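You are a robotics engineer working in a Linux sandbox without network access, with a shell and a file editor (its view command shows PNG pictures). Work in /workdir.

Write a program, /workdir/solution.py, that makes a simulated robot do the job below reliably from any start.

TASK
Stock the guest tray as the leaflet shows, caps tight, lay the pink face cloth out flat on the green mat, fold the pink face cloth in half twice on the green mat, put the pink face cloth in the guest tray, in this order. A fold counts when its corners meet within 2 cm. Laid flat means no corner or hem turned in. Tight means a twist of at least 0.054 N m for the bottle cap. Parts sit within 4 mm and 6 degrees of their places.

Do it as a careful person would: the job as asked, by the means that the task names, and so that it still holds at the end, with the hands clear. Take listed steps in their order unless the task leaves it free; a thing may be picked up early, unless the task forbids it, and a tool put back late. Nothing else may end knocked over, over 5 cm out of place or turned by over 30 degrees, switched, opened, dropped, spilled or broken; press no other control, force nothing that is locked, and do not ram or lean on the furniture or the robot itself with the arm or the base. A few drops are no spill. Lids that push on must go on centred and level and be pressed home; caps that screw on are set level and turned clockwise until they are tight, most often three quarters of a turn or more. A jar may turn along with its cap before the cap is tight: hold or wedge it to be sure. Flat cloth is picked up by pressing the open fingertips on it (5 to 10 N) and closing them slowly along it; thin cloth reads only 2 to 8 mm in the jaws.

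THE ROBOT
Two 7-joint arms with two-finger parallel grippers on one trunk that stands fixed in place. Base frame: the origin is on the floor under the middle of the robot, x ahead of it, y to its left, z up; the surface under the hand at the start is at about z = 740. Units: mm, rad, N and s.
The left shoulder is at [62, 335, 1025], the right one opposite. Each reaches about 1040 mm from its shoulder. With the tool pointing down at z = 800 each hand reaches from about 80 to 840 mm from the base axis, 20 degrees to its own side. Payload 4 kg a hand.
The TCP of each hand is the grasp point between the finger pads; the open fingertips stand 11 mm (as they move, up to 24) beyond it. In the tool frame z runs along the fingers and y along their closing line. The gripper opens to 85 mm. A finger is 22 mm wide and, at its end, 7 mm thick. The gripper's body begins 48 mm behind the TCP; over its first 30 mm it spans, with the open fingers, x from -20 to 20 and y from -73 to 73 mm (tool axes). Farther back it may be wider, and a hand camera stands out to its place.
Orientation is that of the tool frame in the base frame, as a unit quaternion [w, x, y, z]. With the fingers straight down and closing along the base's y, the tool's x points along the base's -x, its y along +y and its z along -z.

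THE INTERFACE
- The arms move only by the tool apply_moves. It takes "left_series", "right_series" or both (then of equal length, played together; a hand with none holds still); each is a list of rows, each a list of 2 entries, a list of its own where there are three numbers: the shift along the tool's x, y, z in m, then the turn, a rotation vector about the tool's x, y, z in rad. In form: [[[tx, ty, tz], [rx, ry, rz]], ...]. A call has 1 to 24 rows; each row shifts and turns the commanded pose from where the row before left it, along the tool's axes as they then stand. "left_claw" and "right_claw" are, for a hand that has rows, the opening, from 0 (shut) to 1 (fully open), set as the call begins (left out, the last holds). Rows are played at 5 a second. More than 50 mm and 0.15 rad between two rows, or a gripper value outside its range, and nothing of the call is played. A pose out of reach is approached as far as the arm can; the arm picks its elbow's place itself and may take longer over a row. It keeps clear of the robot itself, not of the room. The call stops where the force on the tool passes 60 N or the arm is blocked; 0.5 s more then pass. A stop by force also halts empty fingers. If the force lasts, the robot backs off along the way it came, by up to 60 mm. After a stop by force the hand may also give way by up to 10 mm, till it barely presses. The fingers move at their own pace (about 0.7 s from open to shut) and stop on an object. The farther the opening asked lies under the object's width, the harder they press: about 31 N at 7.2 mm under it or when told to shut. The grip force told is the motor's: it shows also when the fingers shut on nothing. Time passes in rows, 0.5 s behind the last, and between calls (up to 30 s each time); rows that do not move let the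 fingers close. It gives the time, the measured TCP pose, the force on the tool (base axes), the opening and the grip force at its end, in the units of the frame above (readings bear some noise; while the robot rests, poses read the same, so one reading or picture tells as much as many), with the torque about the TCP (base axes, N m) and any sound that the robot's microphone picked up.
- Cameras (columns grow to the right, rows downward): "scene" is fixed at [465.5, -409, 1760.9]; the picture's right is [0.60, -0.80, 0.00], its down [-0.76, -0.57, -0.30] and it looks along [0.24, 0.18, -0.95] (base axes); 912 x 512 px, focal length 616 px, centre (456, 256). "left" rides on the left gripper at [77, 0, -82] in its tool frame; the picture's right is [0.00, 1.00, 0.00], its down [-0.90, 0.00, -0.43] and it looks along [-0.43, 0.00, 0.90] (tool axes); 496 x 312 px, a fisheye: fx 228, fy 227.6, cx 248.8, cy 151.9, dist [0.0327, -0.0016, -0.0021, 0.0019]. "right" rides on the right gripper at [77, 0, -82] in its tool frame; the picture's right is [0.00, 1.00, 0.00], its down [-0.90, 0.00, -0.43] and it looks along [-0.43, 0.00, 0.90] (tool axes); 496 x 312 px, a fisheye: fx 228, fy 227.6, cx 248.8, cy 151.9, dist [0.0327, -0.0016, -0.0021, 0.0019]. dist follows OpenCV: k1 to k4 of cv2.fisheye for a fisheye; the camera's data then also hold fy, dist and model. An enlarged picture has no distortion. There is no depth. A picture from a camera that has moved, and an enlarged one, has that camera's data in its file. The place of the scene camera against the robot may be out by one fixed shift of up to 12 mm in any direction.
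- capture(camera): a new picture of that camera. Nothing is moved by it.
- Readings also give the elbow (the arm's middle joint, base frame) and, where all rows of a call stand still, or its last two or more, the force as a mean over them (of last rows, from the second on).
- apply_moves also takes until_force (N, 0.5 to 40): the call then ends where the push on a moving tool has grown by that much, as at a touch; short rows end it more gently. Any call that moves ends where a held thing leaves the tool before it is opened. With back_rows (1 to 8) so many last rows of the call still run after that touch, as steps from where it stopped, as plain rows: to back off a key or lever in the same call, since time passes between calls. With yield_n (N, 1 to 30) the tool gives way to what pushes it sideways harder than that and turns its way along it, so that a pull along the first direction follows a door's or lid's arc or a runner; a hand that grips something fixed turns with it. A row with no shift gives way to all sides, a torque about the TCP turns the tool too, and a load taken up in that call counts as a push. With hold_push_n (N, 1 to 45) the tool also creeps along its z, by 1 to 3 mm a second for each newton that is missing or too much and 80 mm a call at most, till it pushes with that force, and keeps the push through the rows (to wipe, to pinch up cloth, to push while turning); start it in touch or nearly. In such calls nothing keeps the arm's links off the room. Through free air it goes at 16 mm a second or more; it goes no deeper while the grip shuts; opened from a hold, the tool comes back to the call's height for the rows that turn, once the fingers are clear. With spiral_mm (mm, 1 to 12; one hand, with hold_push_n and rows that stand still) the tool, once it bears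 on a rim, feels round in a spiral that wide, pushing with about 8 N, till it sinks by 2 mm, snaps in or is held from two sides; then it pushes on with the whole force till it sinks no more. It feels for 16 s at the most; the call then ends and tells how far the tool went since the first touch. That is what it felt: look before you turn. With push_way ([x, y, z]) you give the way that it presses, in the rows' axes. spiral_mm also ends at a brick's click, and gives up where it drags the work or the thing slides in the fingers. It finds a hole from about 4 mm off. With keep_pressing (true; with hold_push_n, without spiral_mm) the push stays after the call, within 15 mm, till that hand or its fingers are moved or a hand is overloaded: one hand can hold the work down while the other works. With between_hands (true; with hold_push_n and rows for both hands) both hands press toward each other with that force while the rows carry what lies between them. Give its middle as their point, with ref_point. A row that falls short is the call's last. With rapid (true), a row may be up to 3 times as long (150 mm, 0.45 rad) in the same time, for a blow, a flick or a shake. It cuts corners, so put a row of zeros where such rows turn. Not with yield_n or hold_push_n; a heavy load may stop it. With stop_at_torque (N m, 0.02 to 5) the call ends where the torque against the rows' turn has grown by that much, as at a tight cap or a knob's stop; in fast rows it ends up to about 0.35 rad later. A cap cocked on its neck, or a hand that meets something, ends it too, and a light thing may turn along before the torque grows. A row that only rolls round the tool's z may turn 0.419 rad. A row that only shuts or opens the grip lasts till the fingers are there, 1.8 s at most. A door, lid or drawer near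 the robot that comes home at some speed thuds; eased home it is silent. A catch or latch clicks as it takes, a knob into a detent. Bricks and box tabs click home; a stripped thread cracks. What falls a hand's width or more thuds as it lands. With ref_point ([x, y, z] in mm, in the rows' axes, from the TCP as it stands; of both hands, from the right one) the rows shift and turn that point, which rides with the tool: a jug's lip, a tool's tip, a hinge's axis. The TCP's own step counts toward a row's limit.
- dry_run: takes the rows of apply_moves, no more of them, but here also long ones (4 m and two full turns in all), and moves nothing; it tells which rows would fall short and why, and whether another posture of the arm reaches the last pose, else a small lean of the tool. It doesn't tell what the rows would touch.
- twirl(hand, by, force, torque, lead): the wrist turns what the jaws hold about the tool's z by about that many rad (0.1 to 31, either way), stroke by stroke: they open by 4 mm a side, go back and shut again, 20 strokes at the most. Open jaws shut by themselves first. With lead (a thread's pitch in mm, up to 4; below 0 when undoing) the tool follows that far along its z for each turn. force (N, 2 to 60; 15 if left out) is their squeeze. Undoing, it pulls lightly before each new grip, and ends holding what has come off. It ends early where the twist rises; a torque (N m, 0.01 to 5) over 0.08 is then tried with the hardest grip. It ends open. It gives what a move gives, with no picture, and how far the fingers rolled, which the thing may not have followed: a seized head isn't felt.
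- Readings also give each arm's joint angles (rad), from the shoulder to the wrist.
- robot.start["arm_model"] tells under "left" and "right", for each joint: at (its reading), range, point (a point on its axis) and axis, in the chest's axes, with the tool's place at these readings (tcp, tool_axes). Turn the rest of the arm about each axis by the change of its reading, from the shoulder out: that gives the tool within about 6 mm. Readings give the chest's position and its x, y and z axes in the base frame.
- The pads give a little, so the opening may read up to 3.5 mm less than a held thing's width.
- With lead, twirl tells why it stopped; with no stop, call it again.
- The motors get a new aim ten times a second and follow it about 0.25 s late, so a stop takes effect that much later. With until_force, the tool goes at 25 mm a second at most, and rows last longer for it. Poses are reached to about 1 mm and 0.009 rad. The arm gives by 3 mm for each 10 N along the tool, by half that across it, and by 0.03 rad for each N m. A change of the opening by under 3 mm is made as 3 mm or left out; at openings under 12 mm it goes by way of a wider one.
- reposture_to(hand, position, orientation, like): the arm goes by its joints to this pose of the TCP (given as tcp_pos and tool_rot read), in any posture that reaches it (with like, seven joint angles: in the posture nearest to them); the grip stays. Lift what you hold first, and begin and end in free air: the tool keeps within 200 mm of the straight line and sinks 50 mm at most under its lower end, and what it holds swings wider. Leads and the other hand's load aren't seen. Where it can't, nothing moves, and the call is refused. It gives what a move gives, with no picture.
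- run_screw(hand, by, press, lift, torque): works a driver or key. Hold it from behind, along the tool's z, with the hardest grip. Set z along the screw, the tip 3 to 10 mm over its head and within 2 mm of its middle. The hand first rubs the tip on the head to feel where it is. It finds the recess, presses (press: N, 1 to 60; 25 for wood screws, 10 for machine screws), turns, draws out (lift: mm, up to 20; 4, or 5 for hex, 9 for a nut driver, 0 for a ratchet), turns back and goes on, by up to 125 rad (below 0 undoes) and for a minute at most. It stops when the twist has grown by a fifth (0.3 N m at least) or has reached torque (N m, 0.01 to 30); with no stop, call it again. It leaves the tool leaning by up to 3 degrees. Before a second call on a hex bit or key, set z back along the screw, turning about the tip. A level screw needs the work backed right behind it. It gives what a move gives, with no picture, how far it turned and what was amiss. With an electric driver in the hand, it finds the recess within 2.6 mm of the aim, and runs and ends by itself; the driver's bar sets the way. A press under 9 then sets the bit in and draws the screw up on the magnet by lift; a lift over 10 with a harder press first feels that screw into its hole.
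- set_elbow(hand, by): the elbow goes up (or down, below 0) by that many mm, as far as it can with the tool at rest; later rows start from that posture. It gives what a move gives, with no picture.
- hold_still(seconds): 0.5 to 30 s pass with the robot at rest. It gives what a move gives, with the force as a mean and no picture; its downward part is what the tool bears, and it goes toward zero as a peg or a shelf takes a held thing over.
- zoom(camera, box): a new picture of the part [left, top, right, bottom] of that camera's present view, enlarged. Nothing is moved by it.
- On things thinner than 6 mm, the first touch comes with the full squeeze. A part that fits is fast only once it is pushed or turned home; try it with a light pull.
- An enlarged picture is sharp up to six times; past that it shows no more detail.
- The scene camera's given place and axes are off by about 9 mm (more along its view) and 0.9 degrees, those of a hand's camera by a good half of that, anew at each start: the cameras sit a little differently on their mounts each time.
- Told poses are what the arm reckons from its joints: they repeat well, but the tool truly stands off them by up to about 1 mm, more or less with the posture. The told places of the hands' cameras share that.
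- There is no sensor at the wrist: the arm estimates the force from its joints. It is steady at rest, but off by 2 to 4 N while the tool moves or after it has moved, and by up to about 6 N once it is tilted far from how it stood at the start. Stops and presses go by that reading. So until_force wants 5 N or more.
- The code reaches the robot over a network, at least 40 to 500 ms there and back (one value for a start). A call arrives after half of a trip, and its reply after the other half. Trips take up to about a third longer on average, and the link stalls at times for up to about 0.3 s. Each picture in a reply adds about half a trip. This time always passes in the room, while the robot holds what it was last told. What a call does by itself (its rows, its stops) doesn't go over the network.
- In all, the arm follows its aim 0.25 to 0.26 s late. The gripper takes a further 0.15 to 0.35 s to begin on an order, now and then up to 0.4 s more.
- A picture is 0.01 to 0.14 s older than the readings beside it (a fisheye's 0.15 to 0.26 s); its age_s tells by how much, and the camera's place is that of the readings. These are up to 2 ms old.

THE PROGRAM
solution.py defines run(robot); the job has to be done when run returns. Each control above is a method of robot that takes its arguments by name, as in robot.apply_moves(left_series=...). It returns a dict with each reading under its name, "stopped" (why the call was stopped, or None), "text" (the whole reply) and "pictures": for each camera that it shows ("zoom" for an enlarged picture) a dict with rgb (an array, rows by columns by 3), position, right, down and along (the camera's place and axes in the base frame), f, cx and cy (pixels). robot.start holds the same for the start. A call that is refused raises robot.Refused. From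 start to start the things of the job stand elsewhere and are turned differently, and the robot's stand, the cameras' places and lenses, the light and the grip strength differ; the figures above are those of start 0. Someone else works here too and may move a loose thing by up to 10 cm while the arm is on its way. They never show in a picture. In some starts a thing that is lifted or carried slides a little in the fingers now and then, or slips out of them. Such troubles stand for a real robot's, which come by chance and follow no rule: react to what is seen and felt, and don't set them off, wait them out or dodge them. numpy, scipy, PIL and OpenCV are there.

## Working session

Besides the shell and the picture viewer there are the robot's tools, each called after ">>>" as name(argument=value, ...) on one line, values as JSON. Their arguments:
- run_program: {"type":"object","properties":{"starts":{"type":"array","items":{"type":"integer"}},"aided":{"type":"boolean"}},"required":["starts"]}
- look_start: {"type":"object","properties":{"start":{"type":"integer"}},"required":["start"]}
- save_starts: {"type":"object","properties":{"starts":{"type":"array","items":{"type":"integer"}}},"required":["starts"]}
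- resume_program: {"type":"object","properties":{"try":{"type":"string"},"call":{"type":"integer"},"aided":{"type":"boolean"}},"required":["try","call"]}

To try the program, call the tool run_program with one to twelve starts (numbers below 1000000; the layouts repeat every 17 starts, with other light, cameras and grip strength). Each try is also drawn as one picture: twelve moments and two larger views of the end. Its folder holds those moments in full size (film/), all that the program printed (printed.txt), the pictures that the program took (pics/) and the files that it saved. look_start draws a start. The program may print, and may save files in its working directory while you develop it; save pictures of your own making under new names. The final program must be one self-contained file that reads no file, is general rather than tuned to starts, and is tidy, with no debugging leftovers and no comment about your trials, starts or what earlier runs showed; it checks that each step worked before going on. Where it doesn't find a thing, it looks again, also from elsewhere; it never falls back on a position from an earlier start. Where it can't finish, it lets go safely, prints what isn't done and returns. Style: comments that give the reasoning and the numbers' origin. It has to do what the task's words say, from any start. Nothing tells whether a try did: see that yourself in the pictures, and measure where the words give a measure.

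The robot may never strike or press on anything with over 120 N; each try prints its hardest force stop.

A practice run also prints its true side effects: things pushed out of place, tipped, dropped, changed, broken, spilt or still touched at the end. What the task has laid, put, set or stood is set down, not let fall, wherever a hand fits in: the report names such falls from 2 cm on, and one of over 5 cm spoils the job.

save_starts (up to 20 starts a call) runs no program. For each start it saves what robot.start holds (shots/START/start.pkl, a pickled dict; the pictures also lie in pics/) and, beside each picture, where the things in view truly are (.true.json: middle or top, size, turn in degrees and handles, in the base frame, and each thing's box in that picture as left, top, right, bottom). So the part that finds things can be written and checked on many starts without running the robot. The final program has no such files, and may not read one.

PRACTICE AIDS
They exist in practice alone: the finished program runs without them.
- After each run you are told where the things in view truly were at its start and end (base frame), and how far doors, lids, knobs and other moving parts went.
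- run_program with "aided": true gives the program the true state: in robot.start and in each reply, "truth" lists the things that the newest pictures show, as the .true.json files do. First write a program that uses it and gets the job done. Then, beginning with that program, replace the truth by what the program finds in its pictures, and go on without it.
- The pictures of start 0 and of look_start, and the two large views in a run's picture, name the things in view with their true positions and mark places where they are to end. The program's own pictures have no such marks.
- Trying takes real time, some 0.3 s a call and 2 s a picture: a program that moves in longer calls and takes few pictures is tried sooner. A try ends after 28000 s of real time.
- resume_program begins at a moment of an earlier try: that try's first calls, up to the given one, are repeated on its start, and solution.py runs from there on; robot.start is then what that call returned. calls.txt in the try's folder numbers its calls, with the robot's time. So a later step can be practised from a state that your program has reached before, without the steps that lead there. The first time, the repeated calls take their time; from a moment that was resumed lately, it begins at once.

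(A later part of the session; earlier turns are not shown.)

```bash
cd /workdir && cat dev/m5_cloth.py
```

```text
# ---------------------------------------------------------------- the cloth

FULL = (2 * HALF) ** 2
# Flat, folded once and folded twice: depth and width, by how much a side may be longer, and how
# far the outline may stray from four straight sides. A layer that is off by the 20 allowed makes
# a side 10 to 20 longer or notches a corner by 10; a corner that is turned in dents it by as much.
STAGES = (((2 * HALF, 2 * HALF), 10, 7), ((HALF, 2 * HALF), 13, 9), ((HALF, HALF), 12, 9.5))
# For taking an edge of so many layers: the opening, their thickness under a fingertip, and the
# least that the jaws read when they hold them all.
EDGE = {1: (38.0, 4.0, 2.0), 2: (42.0, 8.0, 5.0), 4: (54.0, 14.0, 9.0)}


class Folder(Stocker):
    """Lays the cloth out, folds it and puts it in the tray."""

    def ahead(self):
        return heading(self.room.mat[0][0])

    def on_bed(self, forward, left):
        return self.room.bed + spin(self.ahead()) @ (forward, left)

    def see(self, xy, half=260.0, height=480.0, z=TABLE + 4):
        """The cloth's shape from straight above it; where it is not in view, it is sought."""
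        self.park('left')
        spots = [self.room.bed, self.on_bed(80, -300), self.on_bed(-200, -150), self.on_bed(-100, 200)]
        for _ in range(8):
            view = self.look_down(xy, half, height, yaw=self.ahead())
            plan = Plan(view, xy, half, z)
            found = plan.outlines(plan.pink(), 2500)
            if found:
                shape = Shape(plan, found[0])
                if dist(shape.middle, xy) < 0.25 * half:
                    self.room.heap = shape.outline
                    show(self, shape)  #DEV
                    return shape
                xy = shape.middle
            elif spots:
                xy, half, height = spots.pop(0), 300.0, 480.0
        raise Trouble('the pink cloth is not to be seen')

    def is_neat(self, shape, stage, ahead):
        size, longer, dent = STAGES[stage]
        if not 0.85 < shape.area / np.prod(size) < 1.25:
            return False
        box = shape.box(ahead)
        over = side_lengths(box) - np.tile(size, 2)
        log(' neat?', stage, over, shape.dents(box))  #DEV
        return over.min() > -14 - 5 * stage and over.max() < longer and shape.dents(box) < dent

    def is_at(self, shape, stage):
        """Tells whether the cloth lies neatly on the mat at this stage."""
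        points = shape.outline
        if stage == 0 and 'flat' in self.done:      # drawn nearer, the half that is to be lifted may overhang
            points = points[(points - shape.middle) @ way(self.ahead()) > 10]
        beyond = max((points @ normal).max() - offset for normal, offset in self.room.mat)
        log(' beyond', beyond)  #DEV
        return beyond < (10 if stage else 3) and self.is_neat(shape, stage, self.ahead())

    def has_moved(self, shape, xy):
        """Tells whether the cloth under the right hand lies elsewhere than in the earlier picture."""
        self.arms.stay(['right'])
        plan = Plan(self.eyes.capture('right'), xy, 90.0, shape.plan.z, 2.0)
        before = cv2.fillPoly(np.zeros(plan.grey.shape, np.uint8), [plan.index(shape.outline).astype(np.int32)], 1) > 0
        # A band of 14 round the outline is left out: the cloth's sides show in this slanted view.
        wrong = (plan.pink() & ~ndimage.binary_dilation(before, iterations=7)
                 | plan.green() & ndimage.binary_erosion(before, iterations=7))
        log(' moved?', wrong.sum() * 4, (plan.pink() & before).sum() * 4, (plan.green() & ~before).sum() * 4)  #DEV
        return wrong.sum() * plan.step ** 2 > 500

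    def press_on(self, poses):
        """Lowers the open fingertips till they bear, and presses with the 7 N that cloth asks."""
        self.arms.glide({h: shifted(p, z=1) for h, p in poses.items()}, 25, until_force=12)
        self.arms.stay(poses, 3, hold_push_n=7)

    def shut(self, hands, opening, least):
        """Shuts the fingers. Tells whether each hand holds this thickness; if not, they let go again."""
        arms = self.arms
        arms.stay(hands, 2, opening=0, hold_push_n=7)
        log(' pinch', [(h[0], arms.width(h), np.round(arms.aim[h][2:]).tolist()) for h in hands])  #DEV
        if all(arms.width(hand) > least for hand in hands):
            return True
        self.let_go(hands, opening)
        return False

    def pinch(self, poses, opening, hover=45.0):
        for hand in sorted(poses, reverse=True):
            self.travel(hand, shifted(poses[hand], z=hover), opening)
        self.press_on(poses)
        return self.shut(poses, opening, 0.8)

    def let_go(self, hands, opening=30.0, away=(0.0, 0.0)):
        """Opens and lifts the hands. If their move was cut short, they first set the cloth down."""
        arms = self.arms
        high = [h for h in hands if arms.aim[h][2] > TABLE + 45 and arms.width(h) > 0.8]
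        if high:
            arms.glide({h: shifted(arms.aim[h], z=TABLE + 30 - arms.aim[h][2]) for h in high}, 25, until_force=8)
        arms.stay(hands, 3, opening=opening)
        # A fold may spring open and stay wedged in the jaws, so they open wide once they are off the cloth.
        for share, width in ((0.4, opening), (0.6, 70.0)):
            goals = {h: leaned(h, shifted(arms.aim[h], share * np.array(away), share * 60)) for h in hands}
            arms.glide(goals, 100, width)

    def follow(self, wishes, speed=120.0):
        """Moves the hands that hold the cloth through wished poses, as nearly as there is room.

        Tells whether they got to the end. A joint at its stop is mostly freed by raising the elbow.
        """
        arms, steps = self.arms, [self.stance(wish, 10.0) for wish in wishes]
        if max(lack for _, lack in steps) > 6: log('  lacks', [round(l) for _, l in steps])  #DEV
        paths = {h: np.array([arms.aim[h]] + [poses[h] for poses, _ in steps]) for h in wishes[0]}
        for _ in range(3):
            cut = arms.glide({h: path[1:] for h, path in paths.items()}, speed)
            if cut != 'out of reach':
                break
            for hand in paths:
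                arms.call('set_elbow', hand=hand, by=150)
            gaps = sum(np.linalg.norm(np.linspace(path[:-1, :3], path[1:, :3], 20) - arms.aim[h][:3], axis=2)
                       for h, path in paths.items())
            paths = {h: path[gaps.min(0).argmin():] for h, path in paths.items()}
        return not cut

    # ---- laying it out

    def hold_for(self, first, second, inside):
        """The best way to pinch both ends of a hem: (cost, poses, the way to lay it, ...), or None.

        A pinch leaves the hem as a stub outside the fingers, and the cloth only falls flat if that
        stub leads as it is laid. So the hem is turned to the far side, or else to the near one.
        """
        normal, offset = self.room.mat[1]
        if max(corner.spot(inside) @ normal for corner in (first, second)) > offset + 5:
            return None     # other laundry lies left of the mat and would be caught too
        options = []
        for lay, ends in ((0, {'right': (first, -45), 'left': (second, 45)}),
                          (180, {'left': (first, -45), 'right': (second, 45)})):
            across = heading(ends['left'][0].xy - ends['right'][0].xy)
            turn = wrap(across - self.ahead() - 90)
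            if abs(turn) > 105:
                continue
            for flips in ((0, 0), (0, 1), (1, 0), (1, 1)):      # cameras inward or outward
                wishes = {}
                for hand, flip, side in zip(HANDS, flips, (-1, 1)):
                    corner, off = ends[hand]
                    yaw = self.ahead() + 90 * side + turn
                    yaw += np.clip(wrap(corner.inward + off - yaw), -50, 50)
                    wishes[hand] = pose(corner.spot(inside), TABLE + 4, yaw - 180 * side * flip, 12 * way(yaw))
                poses, lack = self.stance(wishes, 40.0, swivel=25.0)
                swivel = sum(abs(poses[h][3] - wishes[h][3]) for h in HANDS)
                if lack < 5 and swivel < 60:
                    cost = lay / 4 + abs(turn) / 4 + swivel + 15 * sum(flips)
                    options.append((cost, poses, lay, flips, {h: poses[h][3] - wishes[h][3] for h in HANDS}))
                    if swivel < 15:
                        break
        return min(options, key=lambda option: option[0], default=None)

    def spread(self, poses, lay, flips, swivels):
        """Lifts the cloth by two corners, draws its hem straight and lays it out on the mat."""
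        arms = self.arms
        if not self.pinch(poses, 40.0):
            return

        def pair(middle, z, turn, span, forward):
            across = self.ahead() + 90 + turn
            return {hand: pose(middle - side * span / 2 * way(across), z,
                               across - 90 + side * (90 - 180 * flip) + swivels[hand],
                               side * 15 * way(across) + forward * way(self.ahead() + lay))
                    for hand, flip, side in zip(HANDS, flips, (-1, 1))}

        def along(forward):     # a lay toward the robot starts short of the leaflet
            return self.room.bed + (forward + (65 if lay else 0)) * way(self.ahead() + lay)

        left, right = (arms.aim[hand][:2] for hand in HANDS)
        middle, span = (left + right) / 2, dist(left, right) - 4
        turn = wrap(heading(left - right) - self.ahead() - 90)
        arms.glide({h: leaned(h, shifted(arms.aim[h], z=30)) for h in HANDS}, 80)
        # The cloth hangs 250 below the tips, and has to turn clear of the counter.
        self.follow([pair(middle + (along(-200) - middle) * share, TABLE + z, turn * (1 - turned), span, 0)
                     for share, z, turned in
                     ((0.1, 100, 0), (0.4, 220, 0.15), (0.7, 300, 0.4), (0.9, 310, 0.7), (1, 310, 1))])
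        # A hem comes taut at about 250; what gives further is a diagonal, too wide for the mat.
        out = way(self.ahead() + 90) * max(266 - span, 2) / 2
        goals = {'left': shifted(arms.aim['left'], out), 'right': shifted(arms.aim['right'], -out)}
        arms.glide(goals, 25, until_force=5)
        span = dist(arms.measured('left')[:2], arms.measured('right')[:2]) - 8
        log(' taut', span + 8, arms.width('left'), arms.width('right'))  #DEV
        self.follow([pair(along(-245), TABLE + 275, 0, span, 10)], 60)
        arms.stay(HANDS, 4)
        # The lower hem meets the mat at a shallow slope, so that it trails and is not tucked under.
        # It is then dragged out, and the tips end 23 short of the hem that they hold.
        self.follow([pair(along(forward), TABLE + z, 0, span, lean) for forward, z, lean in
                     ((-232, 257, 10), (-135, 232, 10), (-45, 150, 10), (72, 38, 20), (114, 12, 20))])
        self.let_go(HANDS)

    def tow(self, hand, spot, line, high):
        """Pinches the cloth's top layer and draws it across the mat. Tells whether there was room to try."""
        options = [self.stance({hand: pose(spot, TABLE + 4, yaw)}, 46.0, swivel=60.0)
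                   for yaw in self.yaws(hand, spot, line)]
        poses, lack = min(options, key=lambda option: option[1])
        if lack > 6:
            return False
        log('tow', hand, spot, high)  #DEV
        if self.pinch(poses, 46.0, 70.0):
            start, side = self.arms.aim[hand], 1 if hand == 'right' else -1
            # Hung by one point, the cloth is up to 390 long; it is then free of the tray and falls open.
            over = self.on_bed(60, -90 * side)
            path = ([(start, 45), (start, 380), (over, 380), (over, 200)] if high
                    else [(start, 45), (self.on_bed(110, -130), 70)])
            path += [(self.on_bed(forward, left * side), z)
                     for forward, left, z in ((40, 0, 60), (-50, 85, 40), (-70, 100, 15))]
            self.follow([{hand: pose(xy, TABLE + z, start[3])} for xy, z in path])
            self.let_go([hand])
        return True

    def rearrange(self, shape, tries):
        """Tows the cloth by a likely corner, by another one after each try that did not help."""
        hems, (normal, offset) = shape.hems(), self.room.mat[1]
        corners = sorted(hems[0][1:], key=lambda corner: -corner.xy[1]) if hems else []
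        corners += sorted((c for c in shape.corners() if all(c.at != other.at for other in corners)),
                          key=lambda corner: -corner.merit)
        holds = [(c.spot(20.0), c.inward + 90) for c in corners if c.xy @ normal < offset + 15]
        holds = holds[tries:] + [(shape.thickest(), 90.0)] + holds[:tries]
        hand = 'left' if shape.middle @ normal > offset + 60 else 'right'
        if hand == 'left':
            self.park('right')
        high = tries > 1 or hand == 'left' or self.room.tray.outside(shape.outline).min() < -5
        if not any(self.tow(hand, spot, line, high) for spot, line in holds):
            raise Trouble('the cloth is out of reach')

    def lay_flat(self, doubled):
        """Returns the flat cloth's shape. doubled tells that it may lie in two layers."""
        xy, tows = self.room.bed if self.room.heap is None else self.room.heap.mean(0), 0
        for count in range(14):
            shape = self.see(xy)
            if self.is_at(shape, 0):
                return shape
            # A pinch over the edge takes every layer; with both fingertips on the cloth, only the top one.
            doubled = doubled and shape.area < 0.68 * FULL
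            # A heap beside the mat is first towed onto it, which also frees its hems.
            hems = shape.hems()[:5] if dist(shape.middle, self.room.bed) < 170 else []
            holds = [(merit * np.exp(-hold[0] / 80), hold) for merit, first, second in hems if merit > 0.015
                     for hold in [self.hold_for(first, second, 32.0 if doubled else 15.5)] if hold]
            log('holds', doubled, shape.area / FULL, [(round(m, 2), round(h[0]), h[2], h[3]) for m, h in holds])  #DEV
            merit, hold = max(holds, key=lambda hold: hold[0], default=(0.0, None))
            # Doubtful hems may lead round in a circle, so every fifth round breaks it with a tow.
            if hold and (merit > 0.4 or count % 5 < 4):
                self.spread(*hold[1:])
                xy, tows, doubled = self.room.bed, 0, not doubled
            else:
                self.rearrange(shape, tows)
                xy, tows, doubled = self.room.bed, tows + 1, False
        raise Trouble('the cloth does not come to lie flat')

    # ---- folding

    def take_edge(self, shape, spots, inward, layers):
        """Takes all layers at an edge of the cloth, leaving them in register. Tells whether that worked.

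        spots gives each hand its point on the edge and its yaw. One fingertip goes on the mat 4
        outside the edge, the other on top. Both would drag the cloth in closing, so the hand moves
        inward by half of each step: the top finger then stays, and the outer one does the gathering.
        """
        arms = self.arms
        opening, thick, least = EDGE[layers]
        tilt = np.degrees(np.arcsin(thick / opening))
        apart = 12 * (len(spots) - 1)   # two hands lean apart, for their cameras face each other
        wishes = {hand: pose(spot + inward * (opening / 2 - 4), TABLE + thick / 2, yaw,
                             apart * way(yaw) + tilt * inward)
                  for hand, (spot, yaw) in spots.items()}
        poses = self.stance(wishes, opening, swivel=6.0)[0]
        for hand in sorted(poses, reverse=True):
            self.travel(hand, shifted(poses[hand], z=45), opening)
        if self.has_moved(shape, poses['right'][:2]):
            return False
        self.press_on(poses)
        for width in np.arange(opening - 8, 13, -8):
            arms.play({h: [shifted(arms.aim[h], 4 * inward)] * 2 for h in poses}, width, hold_push_n=7)
        return self.shut(poses, opening, least)

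    def draw_nearer(self, shape, by):
        """Slides the flat cloth toward the robot under the fingertips. Returns where it should be."""
        arms, box = self.arms, shape.box(self.ahead())
        across = unit(box[3] - box[0])
        inward = perp(-across)
        wishes = {hand: pose(near + 20 * side * across + 35 * inward, TABLE + 4,
                             heading(side * across), 12 * side * across)
                  for hand, near, side in (('left', box[3], -1), ('right', box[0], 1))}
        poses = self.stance(wishes, 38.0, swivel=6.0)[0]
        for hand in sorted(poses, reverse=True):
            self.travel(hand, shifted(poses[hand], z=45), 38.0)
        if self.has_moved(shape, poses['right'][:2]):
            return shape.middle
        self.press_on(poses)
        step = -by * way(self.ahead())
        arms.glide({h: shifted(arms.aim[h], step) for h in HANDS}, 60, hold_push_n=7)
        arms.glide({h: shifted(arms.aim[h], z=60) for h in HANDS}, 100)
        return shape.middle + step

    def fold_first(self, shape):
        """Takes the near hem by both corners over to the far one. Returns where the cloth should be."""
        arms, box = self.arms, shape.box(self.ahead())
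        ends = {'left': (box[3], box[2], -1), 'right': (box[0], box[1], 1)}
        across = unit(box[3] - box[0])
        inward = perp(-across)
        if not self.take_edge(shape, {hand: (near + 16 * side * across, heading(side * across))
                                      for hand, (near, _, side) in ends.items()}, inward, 1):
            return shape.middle
        first = {hand: arms.aim[hand].copy() for hand in HANDS}
        arms.glide({h: shifted(p, 8 * inward, 25) for h, p in first.items()}, 60)
        # The gathered hem falls out 28 ahead of the tips; they part by 4 to keep it taut. In the second
        # fold this layer lies inside, where its right end comes out longer than the outer one's and
        # fans forward. So it is laid 7 to the left, and its right end 6 shorter than its left.
        travel = {hand: far - near - (28 + 3 * side + (first[hand][:2] - near) @ inward) * inward
                  + (7 - 2 * side) * across
                  for hand, (near, far, side) in ends.items()}
        self.follow([{h: pose(p[:2] + share * travel[h], TABLE + z, p[3], p[4:]) for h, p in first.items()}
                     for share, z in ((0.18, 70), (0.5, 100), (0.81, 65), (0.96, 28), (1, 16))])
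        self.let_go(HANDS)
        return shape.middle + HALF / 2 * inward

    def fold_second(self, shape):
        """Takes the right end by its middle over to the left one. Returns where the cloth should be."""
        arms, box = self.arms, shape.box(self.ahead())
        edge, goal = (0.47 * box[0] + 0.53 * box[1]), (0.47 * box[3] + 0.53 * box[2])
        inward = perp(unit(box[1] - box[0]))
        if not self.take_edge(shape, {'right': (edge, heading(inward) - 90)}, inward, 2):
            return shape.middle
        first = arms.aim['right'].copy()
        # The fingers end trailing by 25 degrees; the gathered hems then fall out 43 ahead of their tips.
        travel = goal - edge - (43 + (first[:2] - edge) @ inward) * inward
        turn = wrap(heading(box[2] - box[3]) - heading(box[1] - box[0]))
        tilt = first[4:] @ inward
        self.follow([{'right': pose(first[:2] + share * travel, TABLE + z, first[3] + share * turn,
                                    first[4:] - share * (25 + tilt) * inward)}
                     for share, z in ((0.03, 30), (0.18, 80), (0.48, 105), (0.8, 78), (0.96, 50), (1, 35))])
        log(' tips', arms.aim['right'], arms.width('right'))  #DEV
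        self.let_go(['right'], 34.0, 20 * inward)
        return shape.middle + HALF / 2 * inward

    def stow(self, shape):
        """Takes the folded cloth by its far hems and lays it in the tray.

        Held there, the corners cannot flap, and what the grip shifts the layers is at right
        angles to what the second fold did, so the two do not add up.
        """
        arms, tray, box = self.arms, self.room.tray, shape.box(self.ahead())
        along = unit(box[2] - box[1])
        inward = perp(along)
        if not self.take_edge(shape, {'right': ((box[1] + box[2]) / 2 + 10 * along, heading(along))}, inward, 4):
            return
        first = arms.aim['right'].copy()
        aside, options = (first[:2] - shape.middle) @ along, []
        for yaw in self.yaws('right', tray.middle, tray.yaw, 90.0):
            # The cloth hangs 120 below the tips. Laid down, its middle is 29 behind them; it is put 6
            # short of the tray's, as the outer finger needs room. The hand ends leaning as it took hold.
            lead, side = way(yaw - 90), way(yaw)
            wishes = [{'right': pose(tray.at(INSIDE) + aside * side + forward * lead, FLOOR + z, yaw,
                                     (first[4:] @ along) * side - tilt * lead)}
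                      for forward, z, tilt in ((-75, 190, 0), (-75, 145, 5), (-42, 85, 12), (5, 30, 15), (23, 12, 15))]
            last = shifted(wishes[-1]['right'], 18 * lead)
            poses, lack = self.stance({'right': last}, 50.0)
            cost = 10 * (lack + self.stance(wishes[1], 15.0)[1]) + 4 * dist(poses['right'][4:], last[4:])
            # Led away from the wells, the cloth would hang close to the bottles.
            options.append((cost + abs(yaw - first[3]) / 30 + 20 * (lead @ way(tray.yaw) > 0.5), lead, wishes))
        _, lead, wishes = min(options, key=lambda option: option[0])
        log('stow', [round(o[0]) for o in options], wrap(heading(lead) - tray.yaw))  #DEV
        self.follow([{'right': pose(first[:2] + forward * inward, TABLE + z, first[3], first[4:] * share)}
                     for forward, z, share in ((10, 45, 1), (70, 155, 1), (70, 195, 0.7))] + wishes[:1])
        arms.stay(['right'], 3)
        if self.follow(wishes[1:], 100):
            log(' held', arms.width('right'))  #DEV
            # The grip is undone as it was made: the top finger pins the layers while the hems unroll.
            arms.stay(['right'], 2, hold_push_n=4)
            for width in np.linspace(arms.width('right'), 50.0, 4)[1:]:
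                step = (width - arms.width('right')) / 2 * lead
                arms.play({'right': [shifted(arms.aim['right'], step)] * 2}, width, hold_push_n=4)
        self.let_go(['right'], 50.0, 6 * lead)
        self.lead = heading(lead) + 90  #DEV

    def is_stowed(self, shape):
        tray = self.room.tray
        over = (np.abs(tray.local(shape.outline) - INSIDE) - INSIDE_HALF).max()
        log(' stowed?', over, tray.local(shape.middle) - INSIDE)  #DEV
        return over < 4 and self.is_neat(shape, 2, tray.yaw)

    def do_cloth(self):
        """Lays the cloth flat, folds it twice and stows it, going back as far as each look asks."""
        stage, doubled = None, False
        for _ in range(16):
            if stage is None:
                self.done = {'stock'}
                self.overview()
                self.make_room(self.fits_folding)
                self.unwind()
                mark(self, 'flat')  #DEV
                shape, stage, doubled = self.lay_flat(doubled), 0, True
                self.done.add('flat')
            mark(self, f'stage{stage}', shape)  #DEV
            rel(self, stage, shape)  #DEV
            too_far = (shape.middle - self.room.hems) @ way(self.ahead()) + HALF
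            if stage == 0 and too_far > 15:
                shape = self.see(self.draw_nearer(shape, too_far), 220.0, 440.0)
            elif stage == 0:
                shape = self.see(self.fold_first(shape), 200.0, 400.0, TABLE + 8)
            elif stage == 1:
                shape = self.see(self.fold_second(shape), 180.0, 360.0, TABLE + 12)
            else:
                self.done.add('fold')
                self.overview()
                self.restore_tray()
                mark(self, 'stow', shape)  #DEV
                self.stow(shape)
                self.overview()
                shape = self.see(self.room.tray.at(INSIDE), 180.0, 360.0, FLOOR + 12)
                rel(self, 3, shape)  #DEV
                if self.is_stowed(shape):
                    self.done.add('stow')
                    return
            stage = next((s for s in (stage + 1, stage) if s < 3 and self.is_at(shape, s)), None)
            if stage is None: rel(self, -1, shape)  #DEV
        raise Trouble('the cloth does not stay neat')
```

```bash
cd /workdir && cat dev/m1_motion.py dev/m6_run.py dev/m9_dev.py | cut -c1-260
```

```text
"""Stocks the guest tray, then lays the pink face cloth flat, folds it twice and puts it in the tray.

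The right hand's camera finds everything. It is calibrated on the spot, because a bottle has less
than a millimetre of play in its well. Each step ends with a look, which decides whether to go on
or to do it again.

Lengths are in mm and angles in degrees, all in the base frame.
"""
import cv2
import numpy as np
from scipy import ndimage
from scipy.optimize import least_squares
from scipy.spatial.transform import Rotation

# ---------------------------------------------------------------- geometry

HANDS = ('left', 'right')
TABLE = 740.0       # the counter's height, as the task gives it; contacts are felt, not assumed
SHOULDER = {'left': np.array([60.0, 330.0, 1025.0]), 'right': np.array([60.0, -330.0, 1025.0])}
TIP = 24.0          # the shut fingertips stand this far beyond the TCP
WRIST = 309.5       # wrist centre behind the TCP, from arm_model
REACH = (290.0, 718.0)  # shoulder to wrist; the links allow 244 to 735, the ends are kept spare


def unit(v):
    return np.asarray(v, float) / (np.linalg.norm(v) + 1e-12)


def way(angle):
    return np.array([np.cos(np.radians(angle)), np.sin(np.radians(angle))])


def heading(v):
    return float(np.degrees(np.arctan2(v[1], v[0])))


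def wrap(angle, period=360.0):
    return (angle + period / 2) % period - period / 2


def perp(v):
    """The vector turned a quarter turn anticlockwise."""
    return np.array([-v[1], v[0]])


def spin(angle):
    return np.column_stack([way(angle), perp(way(angle))])


def dist(a, b):
    return float(np.linalg.norm(np.asarray(a, float) - b))


def pose(xy, z, yaw, lean=(0.0, 0.0)):
    """A hand's pose as six numbers that can be blended linearly.

    xy and z place the shut fingertips. yaw is the heading of the camera's side of the hand; it
    is never wrapped, so a blend cannot cross the wrist's end stop, which lies where the camera
    points back along the arm. lean tips the fingers from straight down toward its direction.
    """
    return np.array([xy[0], xy[1], z, yaw, lean[0], lean[1]], float)


def shifted(p, xy=(0.0, 0.0), z=0.0):
    return p + np.array([xy[0], xy[1], z, 0.0, 0.0, 0.0])


def axes(p):
    lean = Rotation.from_rotvec(np.radians([p[5], -p[4], 0.0])).as_matrix()
    c, s = way(p[3])
    return lean @ np.array([[c, s, 0.0], [s, -c, 0.0], [0.0, 0.0, -1.0]])


def tcp(p):
    return p[:3] - TIP * axes(p)[:, 2]


def pose_of(position, matrix, near_yaw):
    z = matrix[:, 2]
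    lean = unit(z[:2]) * np.degrees(np.arctan2(np.hypot(z[0], z[1]), -z[2]))
    upright = Rotation.from_rotvec(np.radians([-lean[1], lean[0], 0.0])).as_matrix() @ matrix
    tip = position + TIP * z
    return pose(tip, tip[2], near_yaw + wrap(heading(upright[:, 0]) - near_yaw), lean)


def tip_rise(opening):
    """How far the tips draw back as the jaws open: they swing on 57 mm links, 13 mm in all."""
    return 56.9 - np.sqrt(57.15 ** 2 - (opening / 2 - 5.2) ** 2)


def touching(p, opening):
    """The pose moved so that the lowest edges of the open fingertips are where its point was."""
    x, _, z = axes(p).T
    return p + np.append(z * tip_rise(opening) + x * 11 * np.clip(x[2] / 0.1, -1, 1), np.zeros(3))


def hand_balls(p, opening):
    """Balls (centres, radii) that wrap the hand, measured from pictures of it."""
    half = opening / 2
    balls = [(0, 0, -75, 30), (84, 0, -98, 22), (55, 0, -115, 15),      # palm, camera, its stalk
             (-40, 0, -92, 22), (-40, 0, -118, 22), (0, 0, -310, 55)]   # box on the back, wrist
    balls += [(0, 0, z, 41) for z in range(-115, -290, -40)]
    for side in (-1, 1):
        balls += [(0, side * (half + 3), 10 - tip_rise(opening), 12),
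                  (0, side * (half + 8), -15 - tip_rise(opening), 16),
                  (0, side * (30 + 0.5 * half), -52, 25), (0, side * 42, -82, 25),
                  (57, side * 24, -152, 28)]                            # sensor head
    balls = np.array(balls, float)
    return tcp(p) + balls[:, :3] @ axes(p).T, balls[:, 3]


def hand_gap(a, b, opening=40.0):
    (ca, ra), (cb, rb) = hand_balls(a, opening), hand_balls(b, opening)
    return float((np.linalg.norm(ca[:, None] - cb, axis=2) - ra[:, None] - rb).min())


def arm_heading(hand, p):
    return heading(p[:2] - SHOULDER[hand][:2])


def wrist(p):
    return p[:3] - (TIP + WRIST) * axes(p)[:, 2]


def stretch(hand, p):
    return dist(wrist(p), SHOULDER[hand])


def arm_gap(left, right):
    """How far, seen from above, either wrist keeps from the line of the other arm."""
    gaps = []
    for own, other, shoulder in ((left, right, SHOULDER['right']), (right, left, SHOULDER['left'])):
        arm, point = (wrist(other) - shoulder)[:2], (wrist(own) - shoulder)[:2]
        gaps.append(dist(point, arm * np.clip(point @ arm / (arm @ arm), 0, 1)))
    return min(gaps)


def reachable(hand, p):
    return (REACH[0] <= stretch(hand, p) <= REACH[1]
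            and abs(p[3] - arm_heading(hand, p)) <= 150)    # the wrist's stop is at 175


def leaned(hand, p):
    """The pose, leaning outward along the arm just as much as its reach asks."""
    p = p.copy()
    for _ in range(70):
        if stretch(hand, p) <= REACH[1]:
            break
        p[4:] += way(arm_heading(hand, p))
    return p


# ---------------------------------------------------------------- moving

class Trouble(Exception):
    """A step cannot be done; the text tells which."""


class Arms:
    """Plays absolute poses as the relative rows that apply_moves takes."""

    ROW_TIME, ROW_SHIFT, ROW_TURN, ROWS = 0.2, 48.0, 0.145, 24   # just inside the limits

    def __init__(self, robot):
        self.robot = robot
        self.now = robot.start
        self.aim = {h: pose((0, 0), 0, self.wrist_yaw(h)) for h in HANDS}
        self.aim = {h: self.measured(h) for h in HANDS}
        self.adrift = set()     # hands whose commanded pose is only roughly known after a contact
        self.wall = (way(-90), 590.0)   # normal and offset; taken to be close until it is seen
        self.topped = None      # where the right elbow was when it was last raised

    def wrist_yaw(self, hand):
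        """The yaw to within a fraction of a turn, from the last joint, to fix its winding."""
        last = np.degrees(self.now[hand + '_joint angles'][6])
        return arm_heading(hand, self.now[hand + '_tcp_pos']) + (last if hand == 'right' else -last)

    def measured(self, hand):
        w, x, y, z = self.now[hand + '_tool_rot']
        return pose_of(np.array(self.now[hand + '_tcp_pos'], float),
                       Rotation.from_quat([x, y, z, w]).as_matrix(), self.aim[hand][3])

    def width(self, hand):
        return self.now[hand + '_gripper_width']

    def force(self, hand):
        return np.array(self.now.get(hand + '_mean force', self.now[hand + '_force']), float)

    def call(self, name, **args):
        self.now = getattr(self.robot, name)(**args)
        trace(self, name, args)  #DEV
        return self.now

    def resync(self, hand):
        self.aim[hand] = self.measured(hand)

    def mind_elbow(self, goal):
        """Raises the right elbow if the next move might take it to the wall, of which the arm knows nothing.

        The elbow is 72 thick. It drifts to the right by 0.8 for each degree of an anticlockwise
        roll, and follows the hand by about half.
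        """
        normal, offset = self.wall
        step, elbow = goal - self.aim['right'], self.now['right_elbow']
        drift = (0.9 * max(step[3], 0) + 0.6 * max(normal @ step[:2], 0)
                 + 0.15 * np.linalg.norm(step[:3]) + dist(step[4:], 0))
        if offset - normal @ elbow[:2] < 100 + drift and (self.topped is None or dist(elbow, self.topped) > 25):
            self.topped = self.call('set_elbow', hand='right', by=150)['right_elbow']

    def play(self, tracks, opening=None, **options):
        """Plays lists of poses, one a row. Returns why the motion ended early, or None."""
        count = len(next(iter(tracks.values())))
        calls = -(-count // self.ROWS)
        if 'right' in tracks:
            yaws = [self.aim['right'][3]] + [p[3] for p in tracks['right']]
            calls = max(calls, int(np.ceil(np.maximum(np.diff(yaws), 0).sum() / 95)))
        for part in np.array_split(np.arange(count), calls):
            args = dict(options)
            if 'right' in tracks and not options:
                self.mind_elbow(tracks['right'][part[-1]])
            for hand, track in tracks.items():
                rows, last = [], self.aim[hand]
                for p in (track[i] for i in part):
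                    turn = Rotation.from_matrix(axes(last).T @ axes(p)).as_rotvec()
                    shift = axes(last).T @ (tcp(p) - tcp(last)) / 1000
                    rows.append([shift.tolist(), turn.tolist()])
                    last = p
                args[hand + '_series'] = rows
                if opening is not None:
                    args[hand + '_claw'] = min(1.0, opening / 85.0)
            reply = self.call('apply_moves', **args)
            short = any(dist(self.measured(h)[:4], track[part[-1]][:4]) > 5 for h, track in tracks.items())
            cut = reply['stopped'] or ('out of reach' if short and 'out of reach' in reply['text'] else None)
            for hand, track in tracks.items():
                self.aim[hand] = track[part[-1]].copy()
                pushed = bool(cut) or 'hold_push_n' in options or 'yield_n' in options
                moved = dist(track[0][:3], track[part[-1]][:3]) > 5
                if pushed or (hand in self.adrift and moved):
                    self.resync(hand)
                    (self.adrift.add if pushed else self.adrift.discard)(hand)
            if cut:
                return cut
        return None

    def glide(self, paths, speed=220.0, opening=None, **options):
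        """Moves hands together through their waypoints, easing in and out."""
        knots = {h: np.vstack([self.aim[h], np.atleast_2d(path)]) for h, path in paths.items()}
        legs = np.full(len(next(iter(knots.values()))) - 1, 1e-6)       # rows for each leg
        for k in knots.values():
            for i, (a, b) in enumerate(zip(k[:-1], k[1:])):
                turn = np.radians(np.hypot(b[3] - a[3], dist(a[4:], b[4:])))
                shift = dist(a[:3], b[:3])
                legs[i] = max(legs[i], shift / (speed * self.ROW_TIME), turn / self.ROW_TURN,
                              (shift + TIP * turn) / self.ROW_SHIFT)
        marks = np.concatenate([[0.0], np.cumsum(legs)])
        count = int(np.ceil(marks[-1])) + (2 if marks[-1] > 1 else 0)
        while True:
            pace = np.minimum(1.0, np.minimum(np.arange(count) + 1, count - np.arange(count)) / 2.5)
            at = np.cumsum(pace) / pace.sum() * marks[-1]
            tracks = {h: np.column_stack([np.interp(at, marks, k[:, i]) for i in range(6)])
                      for h, k in knots.items()}
            if all(self.fits(self.aim[h], track) for h, track in tracks.items()):
                return self.play(tracks, opening, **options)
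            count += 1

    def fits(self, last, track):
        for p in track:
            turn = Rotation.from_matrix(axes(last).T @ axes(p)).magnitude()
            if turn > self.ROW_TURN + 0.003 or dist(tcp(p), tcp(last)) > self.ROW_SHIFT + 1:
                return False
            last = p
        return True

    def go(self, hand, path, speed=220.0, opening=None, **options):
        return self.glide({hand: path}, speed, opening, **options)

    def stay(self, hands, rows=1, opening=None, **options):
        """Rows without motion: for the fingers, a press, or a steady force reading."""
        return self.play({h: [self.aim[h]] * rows for h in hands}, opening, **options)

    def screw(self, hand, by, press, step=8.0, **options):
        """Turns a hand clockwise about its own axis under a steady press. Returns why it stopped, or None.

        Steps of more than about 8 degrees a row would be made up by swinging the elbow.
        """
        count = int(np.ceil(by / step))
        for part in np.array_split(np.arange(count), -(-count // self.ROWS)):
            rows = [[[0, 0, 0], [0, 0, np.radians(by) / count]]] * len(part)
            reply = self.call('apply_moves', **{hand + '_series': rows}, **options,
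                              hold_push_n=press, keep_pressing=True)
            self.aim[hand][3] -= by * len(part) / count / (2 if reply['stopped'] else 1)
            self.resync(hand)
            if reply['stopped']:
                return reply['stopped']
        return None


# ---------------------------------------------------------------- the job

STEPS = {'stock': 'stocking the tray', 'flat': 'laying the cloth flat',
         'fold': 'folding the cloth', 'stow': 'putting the cloth in the tray'}


def let_go_safely(worker):
    """Lowers whatever a hand still holds till it bears, opens, and lifts the hand clear."""
    arms = worker.arms
    for hand in HANDS:
        arms.resync(hand)
        if arms.now[hand + '_grip_force'] > 5 and arms.width(hand) > 0.5:
            arms.go(hand, shifted(arms.aim[hand], z=TABLE + 10 - arms.aim[hand][2]), 25, until_force=6)
        arms.stay([hand], 3, opening=arms.width(hand) + 15)
        arms.go(hand, leaned(hand, shifted(arms.aim[hand], z=max(Worker.OVER + 40 - arms.aim[hand][2], 0))), 100)


def run(robot):
    worker = Folder(robot)
    try:
        worker.survey()
        worker.stock()
        try:
            worker.do_cloth()
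        except (Trouble, robot.Refused) as trouble:
            # The work on the cloth can begin anew from however it lies.
            print(f'Starting again on the cloth: {trouble}.')
            let_go_safely(worker)
            worker.do_cloth()
        worker.check_stock()
        worker.park('right')
        print('Done.')
    except (Trouble, robot.Refused) as trouble:
        undone = [text for step, text in STEPS.items() if step not in worker.done]
        print(f'Stopped: {trouble}. Not done: {", ".join(undone) or "the last check"}.')
        let_go_safely(worker)

# ---------------------------------------------------------------- development only
import time
T0 = time.time(); LIMIT = [1700]
def log(*a):
    def f(x):
        if isinstance(x, np.ndarray): return str(np.round(x, 1).tolist())
        if isinstance(x, float): return f'{x:.2f}'
        return str(x)
    open('log.txt', 'a').write(' '.join(f(x) for x in a) + '\n')
def trace(s, name, args):
    r = s.now
    if r['clock'] > LIMIT[0]: LIMIT[0] += 25; raise Trouble('time limit of development')
    extra = [l[:170] for l in r['text'].split('\n') if not l.startswith(('left_', 'right_', 'chest', 'clock', 'left joints', 'right joints', 'stops so far', 'hardest press'))]
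    hs = [h for h in HANDS if h + '_series' in args or args.get('hand') == h] or ['right']
    opt = {k: v for k, v in args.items() if 'series' not in k and 'claw' not in k and k != 'hand'}
    for h in hs:
        open('trace.txt', 'a').write(f"[{time.time()-T0:.0f}/{r['clock']}] {name[:5]} {h[0]} {np.round(s.measured(h),1).tolist()} F {r[h+'_force']} Tz {r[h+'_torque'][2]} w {r[h+'_gripper_width']} {r[h+'_grip_force']} E {np.round(r[h+'_elbow']).astype(int).tol
    if extra: log('  !', r['clock'], extra)
def truth(r, name):
    return [t for t in r.get('truth', []) if t['name'] == name]
_sc = []
def peek(robot, p=(630, -115, 760), half=220, tag=''):
    if not _sc: _sc.append(robot.start.get('pictures', {}).get('scene') or robot.capture(camera='scene')['pictures']['scene'])
    c = _sc[0]
    d = np.array(p, float) - c['position']; z = d @ c['along']
    u = c['cx'] + c['f'] * (d @ c['right']) / z; v = c['cy'] + c['f'] * (d @ c['down']) / z; k = c['f'] * half / z
    r = robot.zoom(camera='scene', box=[int(max(0, u - k)), int(max(0, v - k * .8)), int(min(912, u + k)), int(min(512, v + k * .8))])
    for t in truth(r, 'pink face cloth'):
        log('cloth', tag, t['own_corners'], t['top_z'], t['lies_open'])
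        return np.array(t['own_corners'])
TRUTH = {}
CLOTH = []
def note_truth(r):
    TRUTH.clear()
    for t in r.get('truth', []): TRUTH.setdefault(t['name'], []).append(t)
    for t in truth(r, 'pink face cloth') if CLOTH else []: log('  true', t['own_corners'], t['top_z'], t['lies_open'])
_n = [0]
def draw(plan, tag, lines=(), dots=(), text=''):
    k = max(1, int(round(480 / plan.rgb.shape[0])))
    im = np.clip(plan.rgb * (130 / max(30, plan.grey[plan.seen].mean() if plan.seen.any() else 30)), 0, 255).astype(np.uint8)
    im = cv2.resize(im, None, fx=k, fy=k)
    px = lambda p: np.round((plan.index(p) + .5) * k - .5).astype(np.int32)
    cols = [(0, 255, 255), (255, 255, 0), (255, 0, 0), (0, 0, 255)]
    for i, l in enumerate(lines): cv2.polylines(im, [px(np.array(l))], True, cols[i % 4], 1)
    for i, ds in enumerate(dots):
        for d in ds: cv2.circle(im, tuple(px(d[:2]).tolist()), 4 + 2 * i, cols[(i + 1) % 4], 1)
    im = np.ascontiguousarray(im.transpose(1, 0, 2)[::-1, ::-1])
    _n[0] += 1
    cv2.putText(im, f'{_n[0]} {tag} {text}', (3, 26), 0, .45, (255, 255, 255), 1)
    cv2.imwrite(f'v{_n[0]:03d}_{tag}.png', im[..., ::-1])
def true_corners():
    return np.array(TRUTH['pink face cloth'][0]['own_corners']) if 'pink face cloth' in TRUTH else np.zeros((4, 3))
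def keep(shape, tag='k'):
    import pickle
    pickle.dump((dict(shape.plan.view.picture), shape.plan.view.place, shape.plan.view.axes, shape.plan.origin, shape.plan.rgb.shape, shape.plan.z, true_corners()), open(f'{tag}{_n[0]:03d}.pkl', 'wb'))
def spy(w):
    if 'truth' not in w.arms.now and 'truth' not in w.arms.robot.start: return np.zeros((4, 3))
    if not _sc: _sc.append(w.arms.robot.capture(camera='scene')['pictures']['scene'])
    c = _sc[0]
    d = np.array((*w.room.bed, 760), float) - c['position']; z = d @ c['along']
    u = c['cx'] + c['f'] * (d @ c['right']) / z; v = c['cy'] + c['f'] * (d @ c['down']) / z; k = c['f'] * 230 / z
    note_truth(w.arms.robot.zoom(camera='scene', box=[int(max(0, u - k)), int(max(0, v - k * .9)), int(min(912, u + k)), int(min(512, v + k * .9))]))
    return true_corners()
def show(w, shape):
    c = true_corners()
    hems = shape.hems()
    draw(shape.plan, 'cloth', [shape.outline] + [[a.xy, b.xy] for _, a, b in hems[:1]], [[k.xy for k in shape.corners()], c], ' '.join(f'{h[0]:.2f}' for h in hems[:4])); keep(shape)
    if c.any():
        c = c[np.argsort(c[:, 2])]; d = np.linalg.norm(c[:, None, :2] - c[:, :2], axis=2)
        log('C', w.arms.now['clock'], np.round(c[0]), np.round(c[1:] - c[0]), 'spread', d.max())
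def mark(w, tag, shape=None):
    import pickle
    log('MARK', tag, w.arms.now['clock'])
    a = w.arms
    st = dict(room={k: (('T', v.middle, v.yaw) if isinstance(v, Tray) else v) for k, v in w.room.__dict__.items()}, fix=w.eyes.fix, aim=a.aim, adrift=a.adrift, wall=a.wall, topped=a.topped,
              seated=w.seated, capped=w.capped, home=w.tray_home and (w.tray_home.middle, w.tray_home.yaw), clock=a.now['clock'], outline=shape and shape.outline[::3], z=shape and shape.plan.z)
    if st['room']['heap'] is not None: st['room']['heap'] = st['room']['heap'][::4]
    pickle.dump(st, open(f"mark_{tag}_{a.now['clock']:.0f}.pkl", 'wb'))
def revive(robot):
    import pickle, base64, types
    sts = pickle.loads(base64.b64decode(STATES))
    st = min(sts, key=lambda s: abs(s['clock'] - robot.start['clock']) + dist(tcp(s['aim']['right']), robot.start['right_tcp_pos']))
    w = Folder(robot); a = w.arms
    w.room.__dict__.update({k: (Tray(v[1], v[2]) if isinstance(v, tuple) and isinstance(v[0], str) else v) for k, v in st['room'].items()})
    w.eyes.fix, a.aim, a.adrift, a.wall, a.topped, w.seated, w.capped = (st[k] for k in ('fix', 'aim', 'adrift', 'wall', 'topped', 'seated', 'capped'))
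    w.tray_home = st['home'] and Tray(*st['home'])
    log('revived', st['clock'], robot.start['clock'])
    return w, (None if st['outline'] is None else Shape(types.SimpleNamespace(z=st['z']), st['outline']))
ORD = []
def rel(w, stage, shape):
    c = true_corners()
    if not c.any(): return
    if stage == 0:
        box = shape.box(w.ahead()); ORD[:] = [int(np.argmin(np.linalg.norm(c[:, :2] - box[i], axis=1))) for i in (2, 3, 0, 1)]; return
    c = c[ORD]; lead = getattr(w, 'lead', 90) if stage == 3 else 90; F = np.column_stack([way(lead), way(lead - 90)])
    d = np.linalg.norm(c[:, None, :2] - c[:, :2], axis=2)
    if stage == 1: log('X F1 L', (c[1] - c[0])[:2], 'R', (c[2] - c[3])[:2])
    else: log('X', stage, np.round((c[1:, :2] - c[0, :2]) @ F).astype(int).tolist(), 'z', (c[:, 2] - 740).astype(int).tolist(), 'spread', round(d.max()))
```

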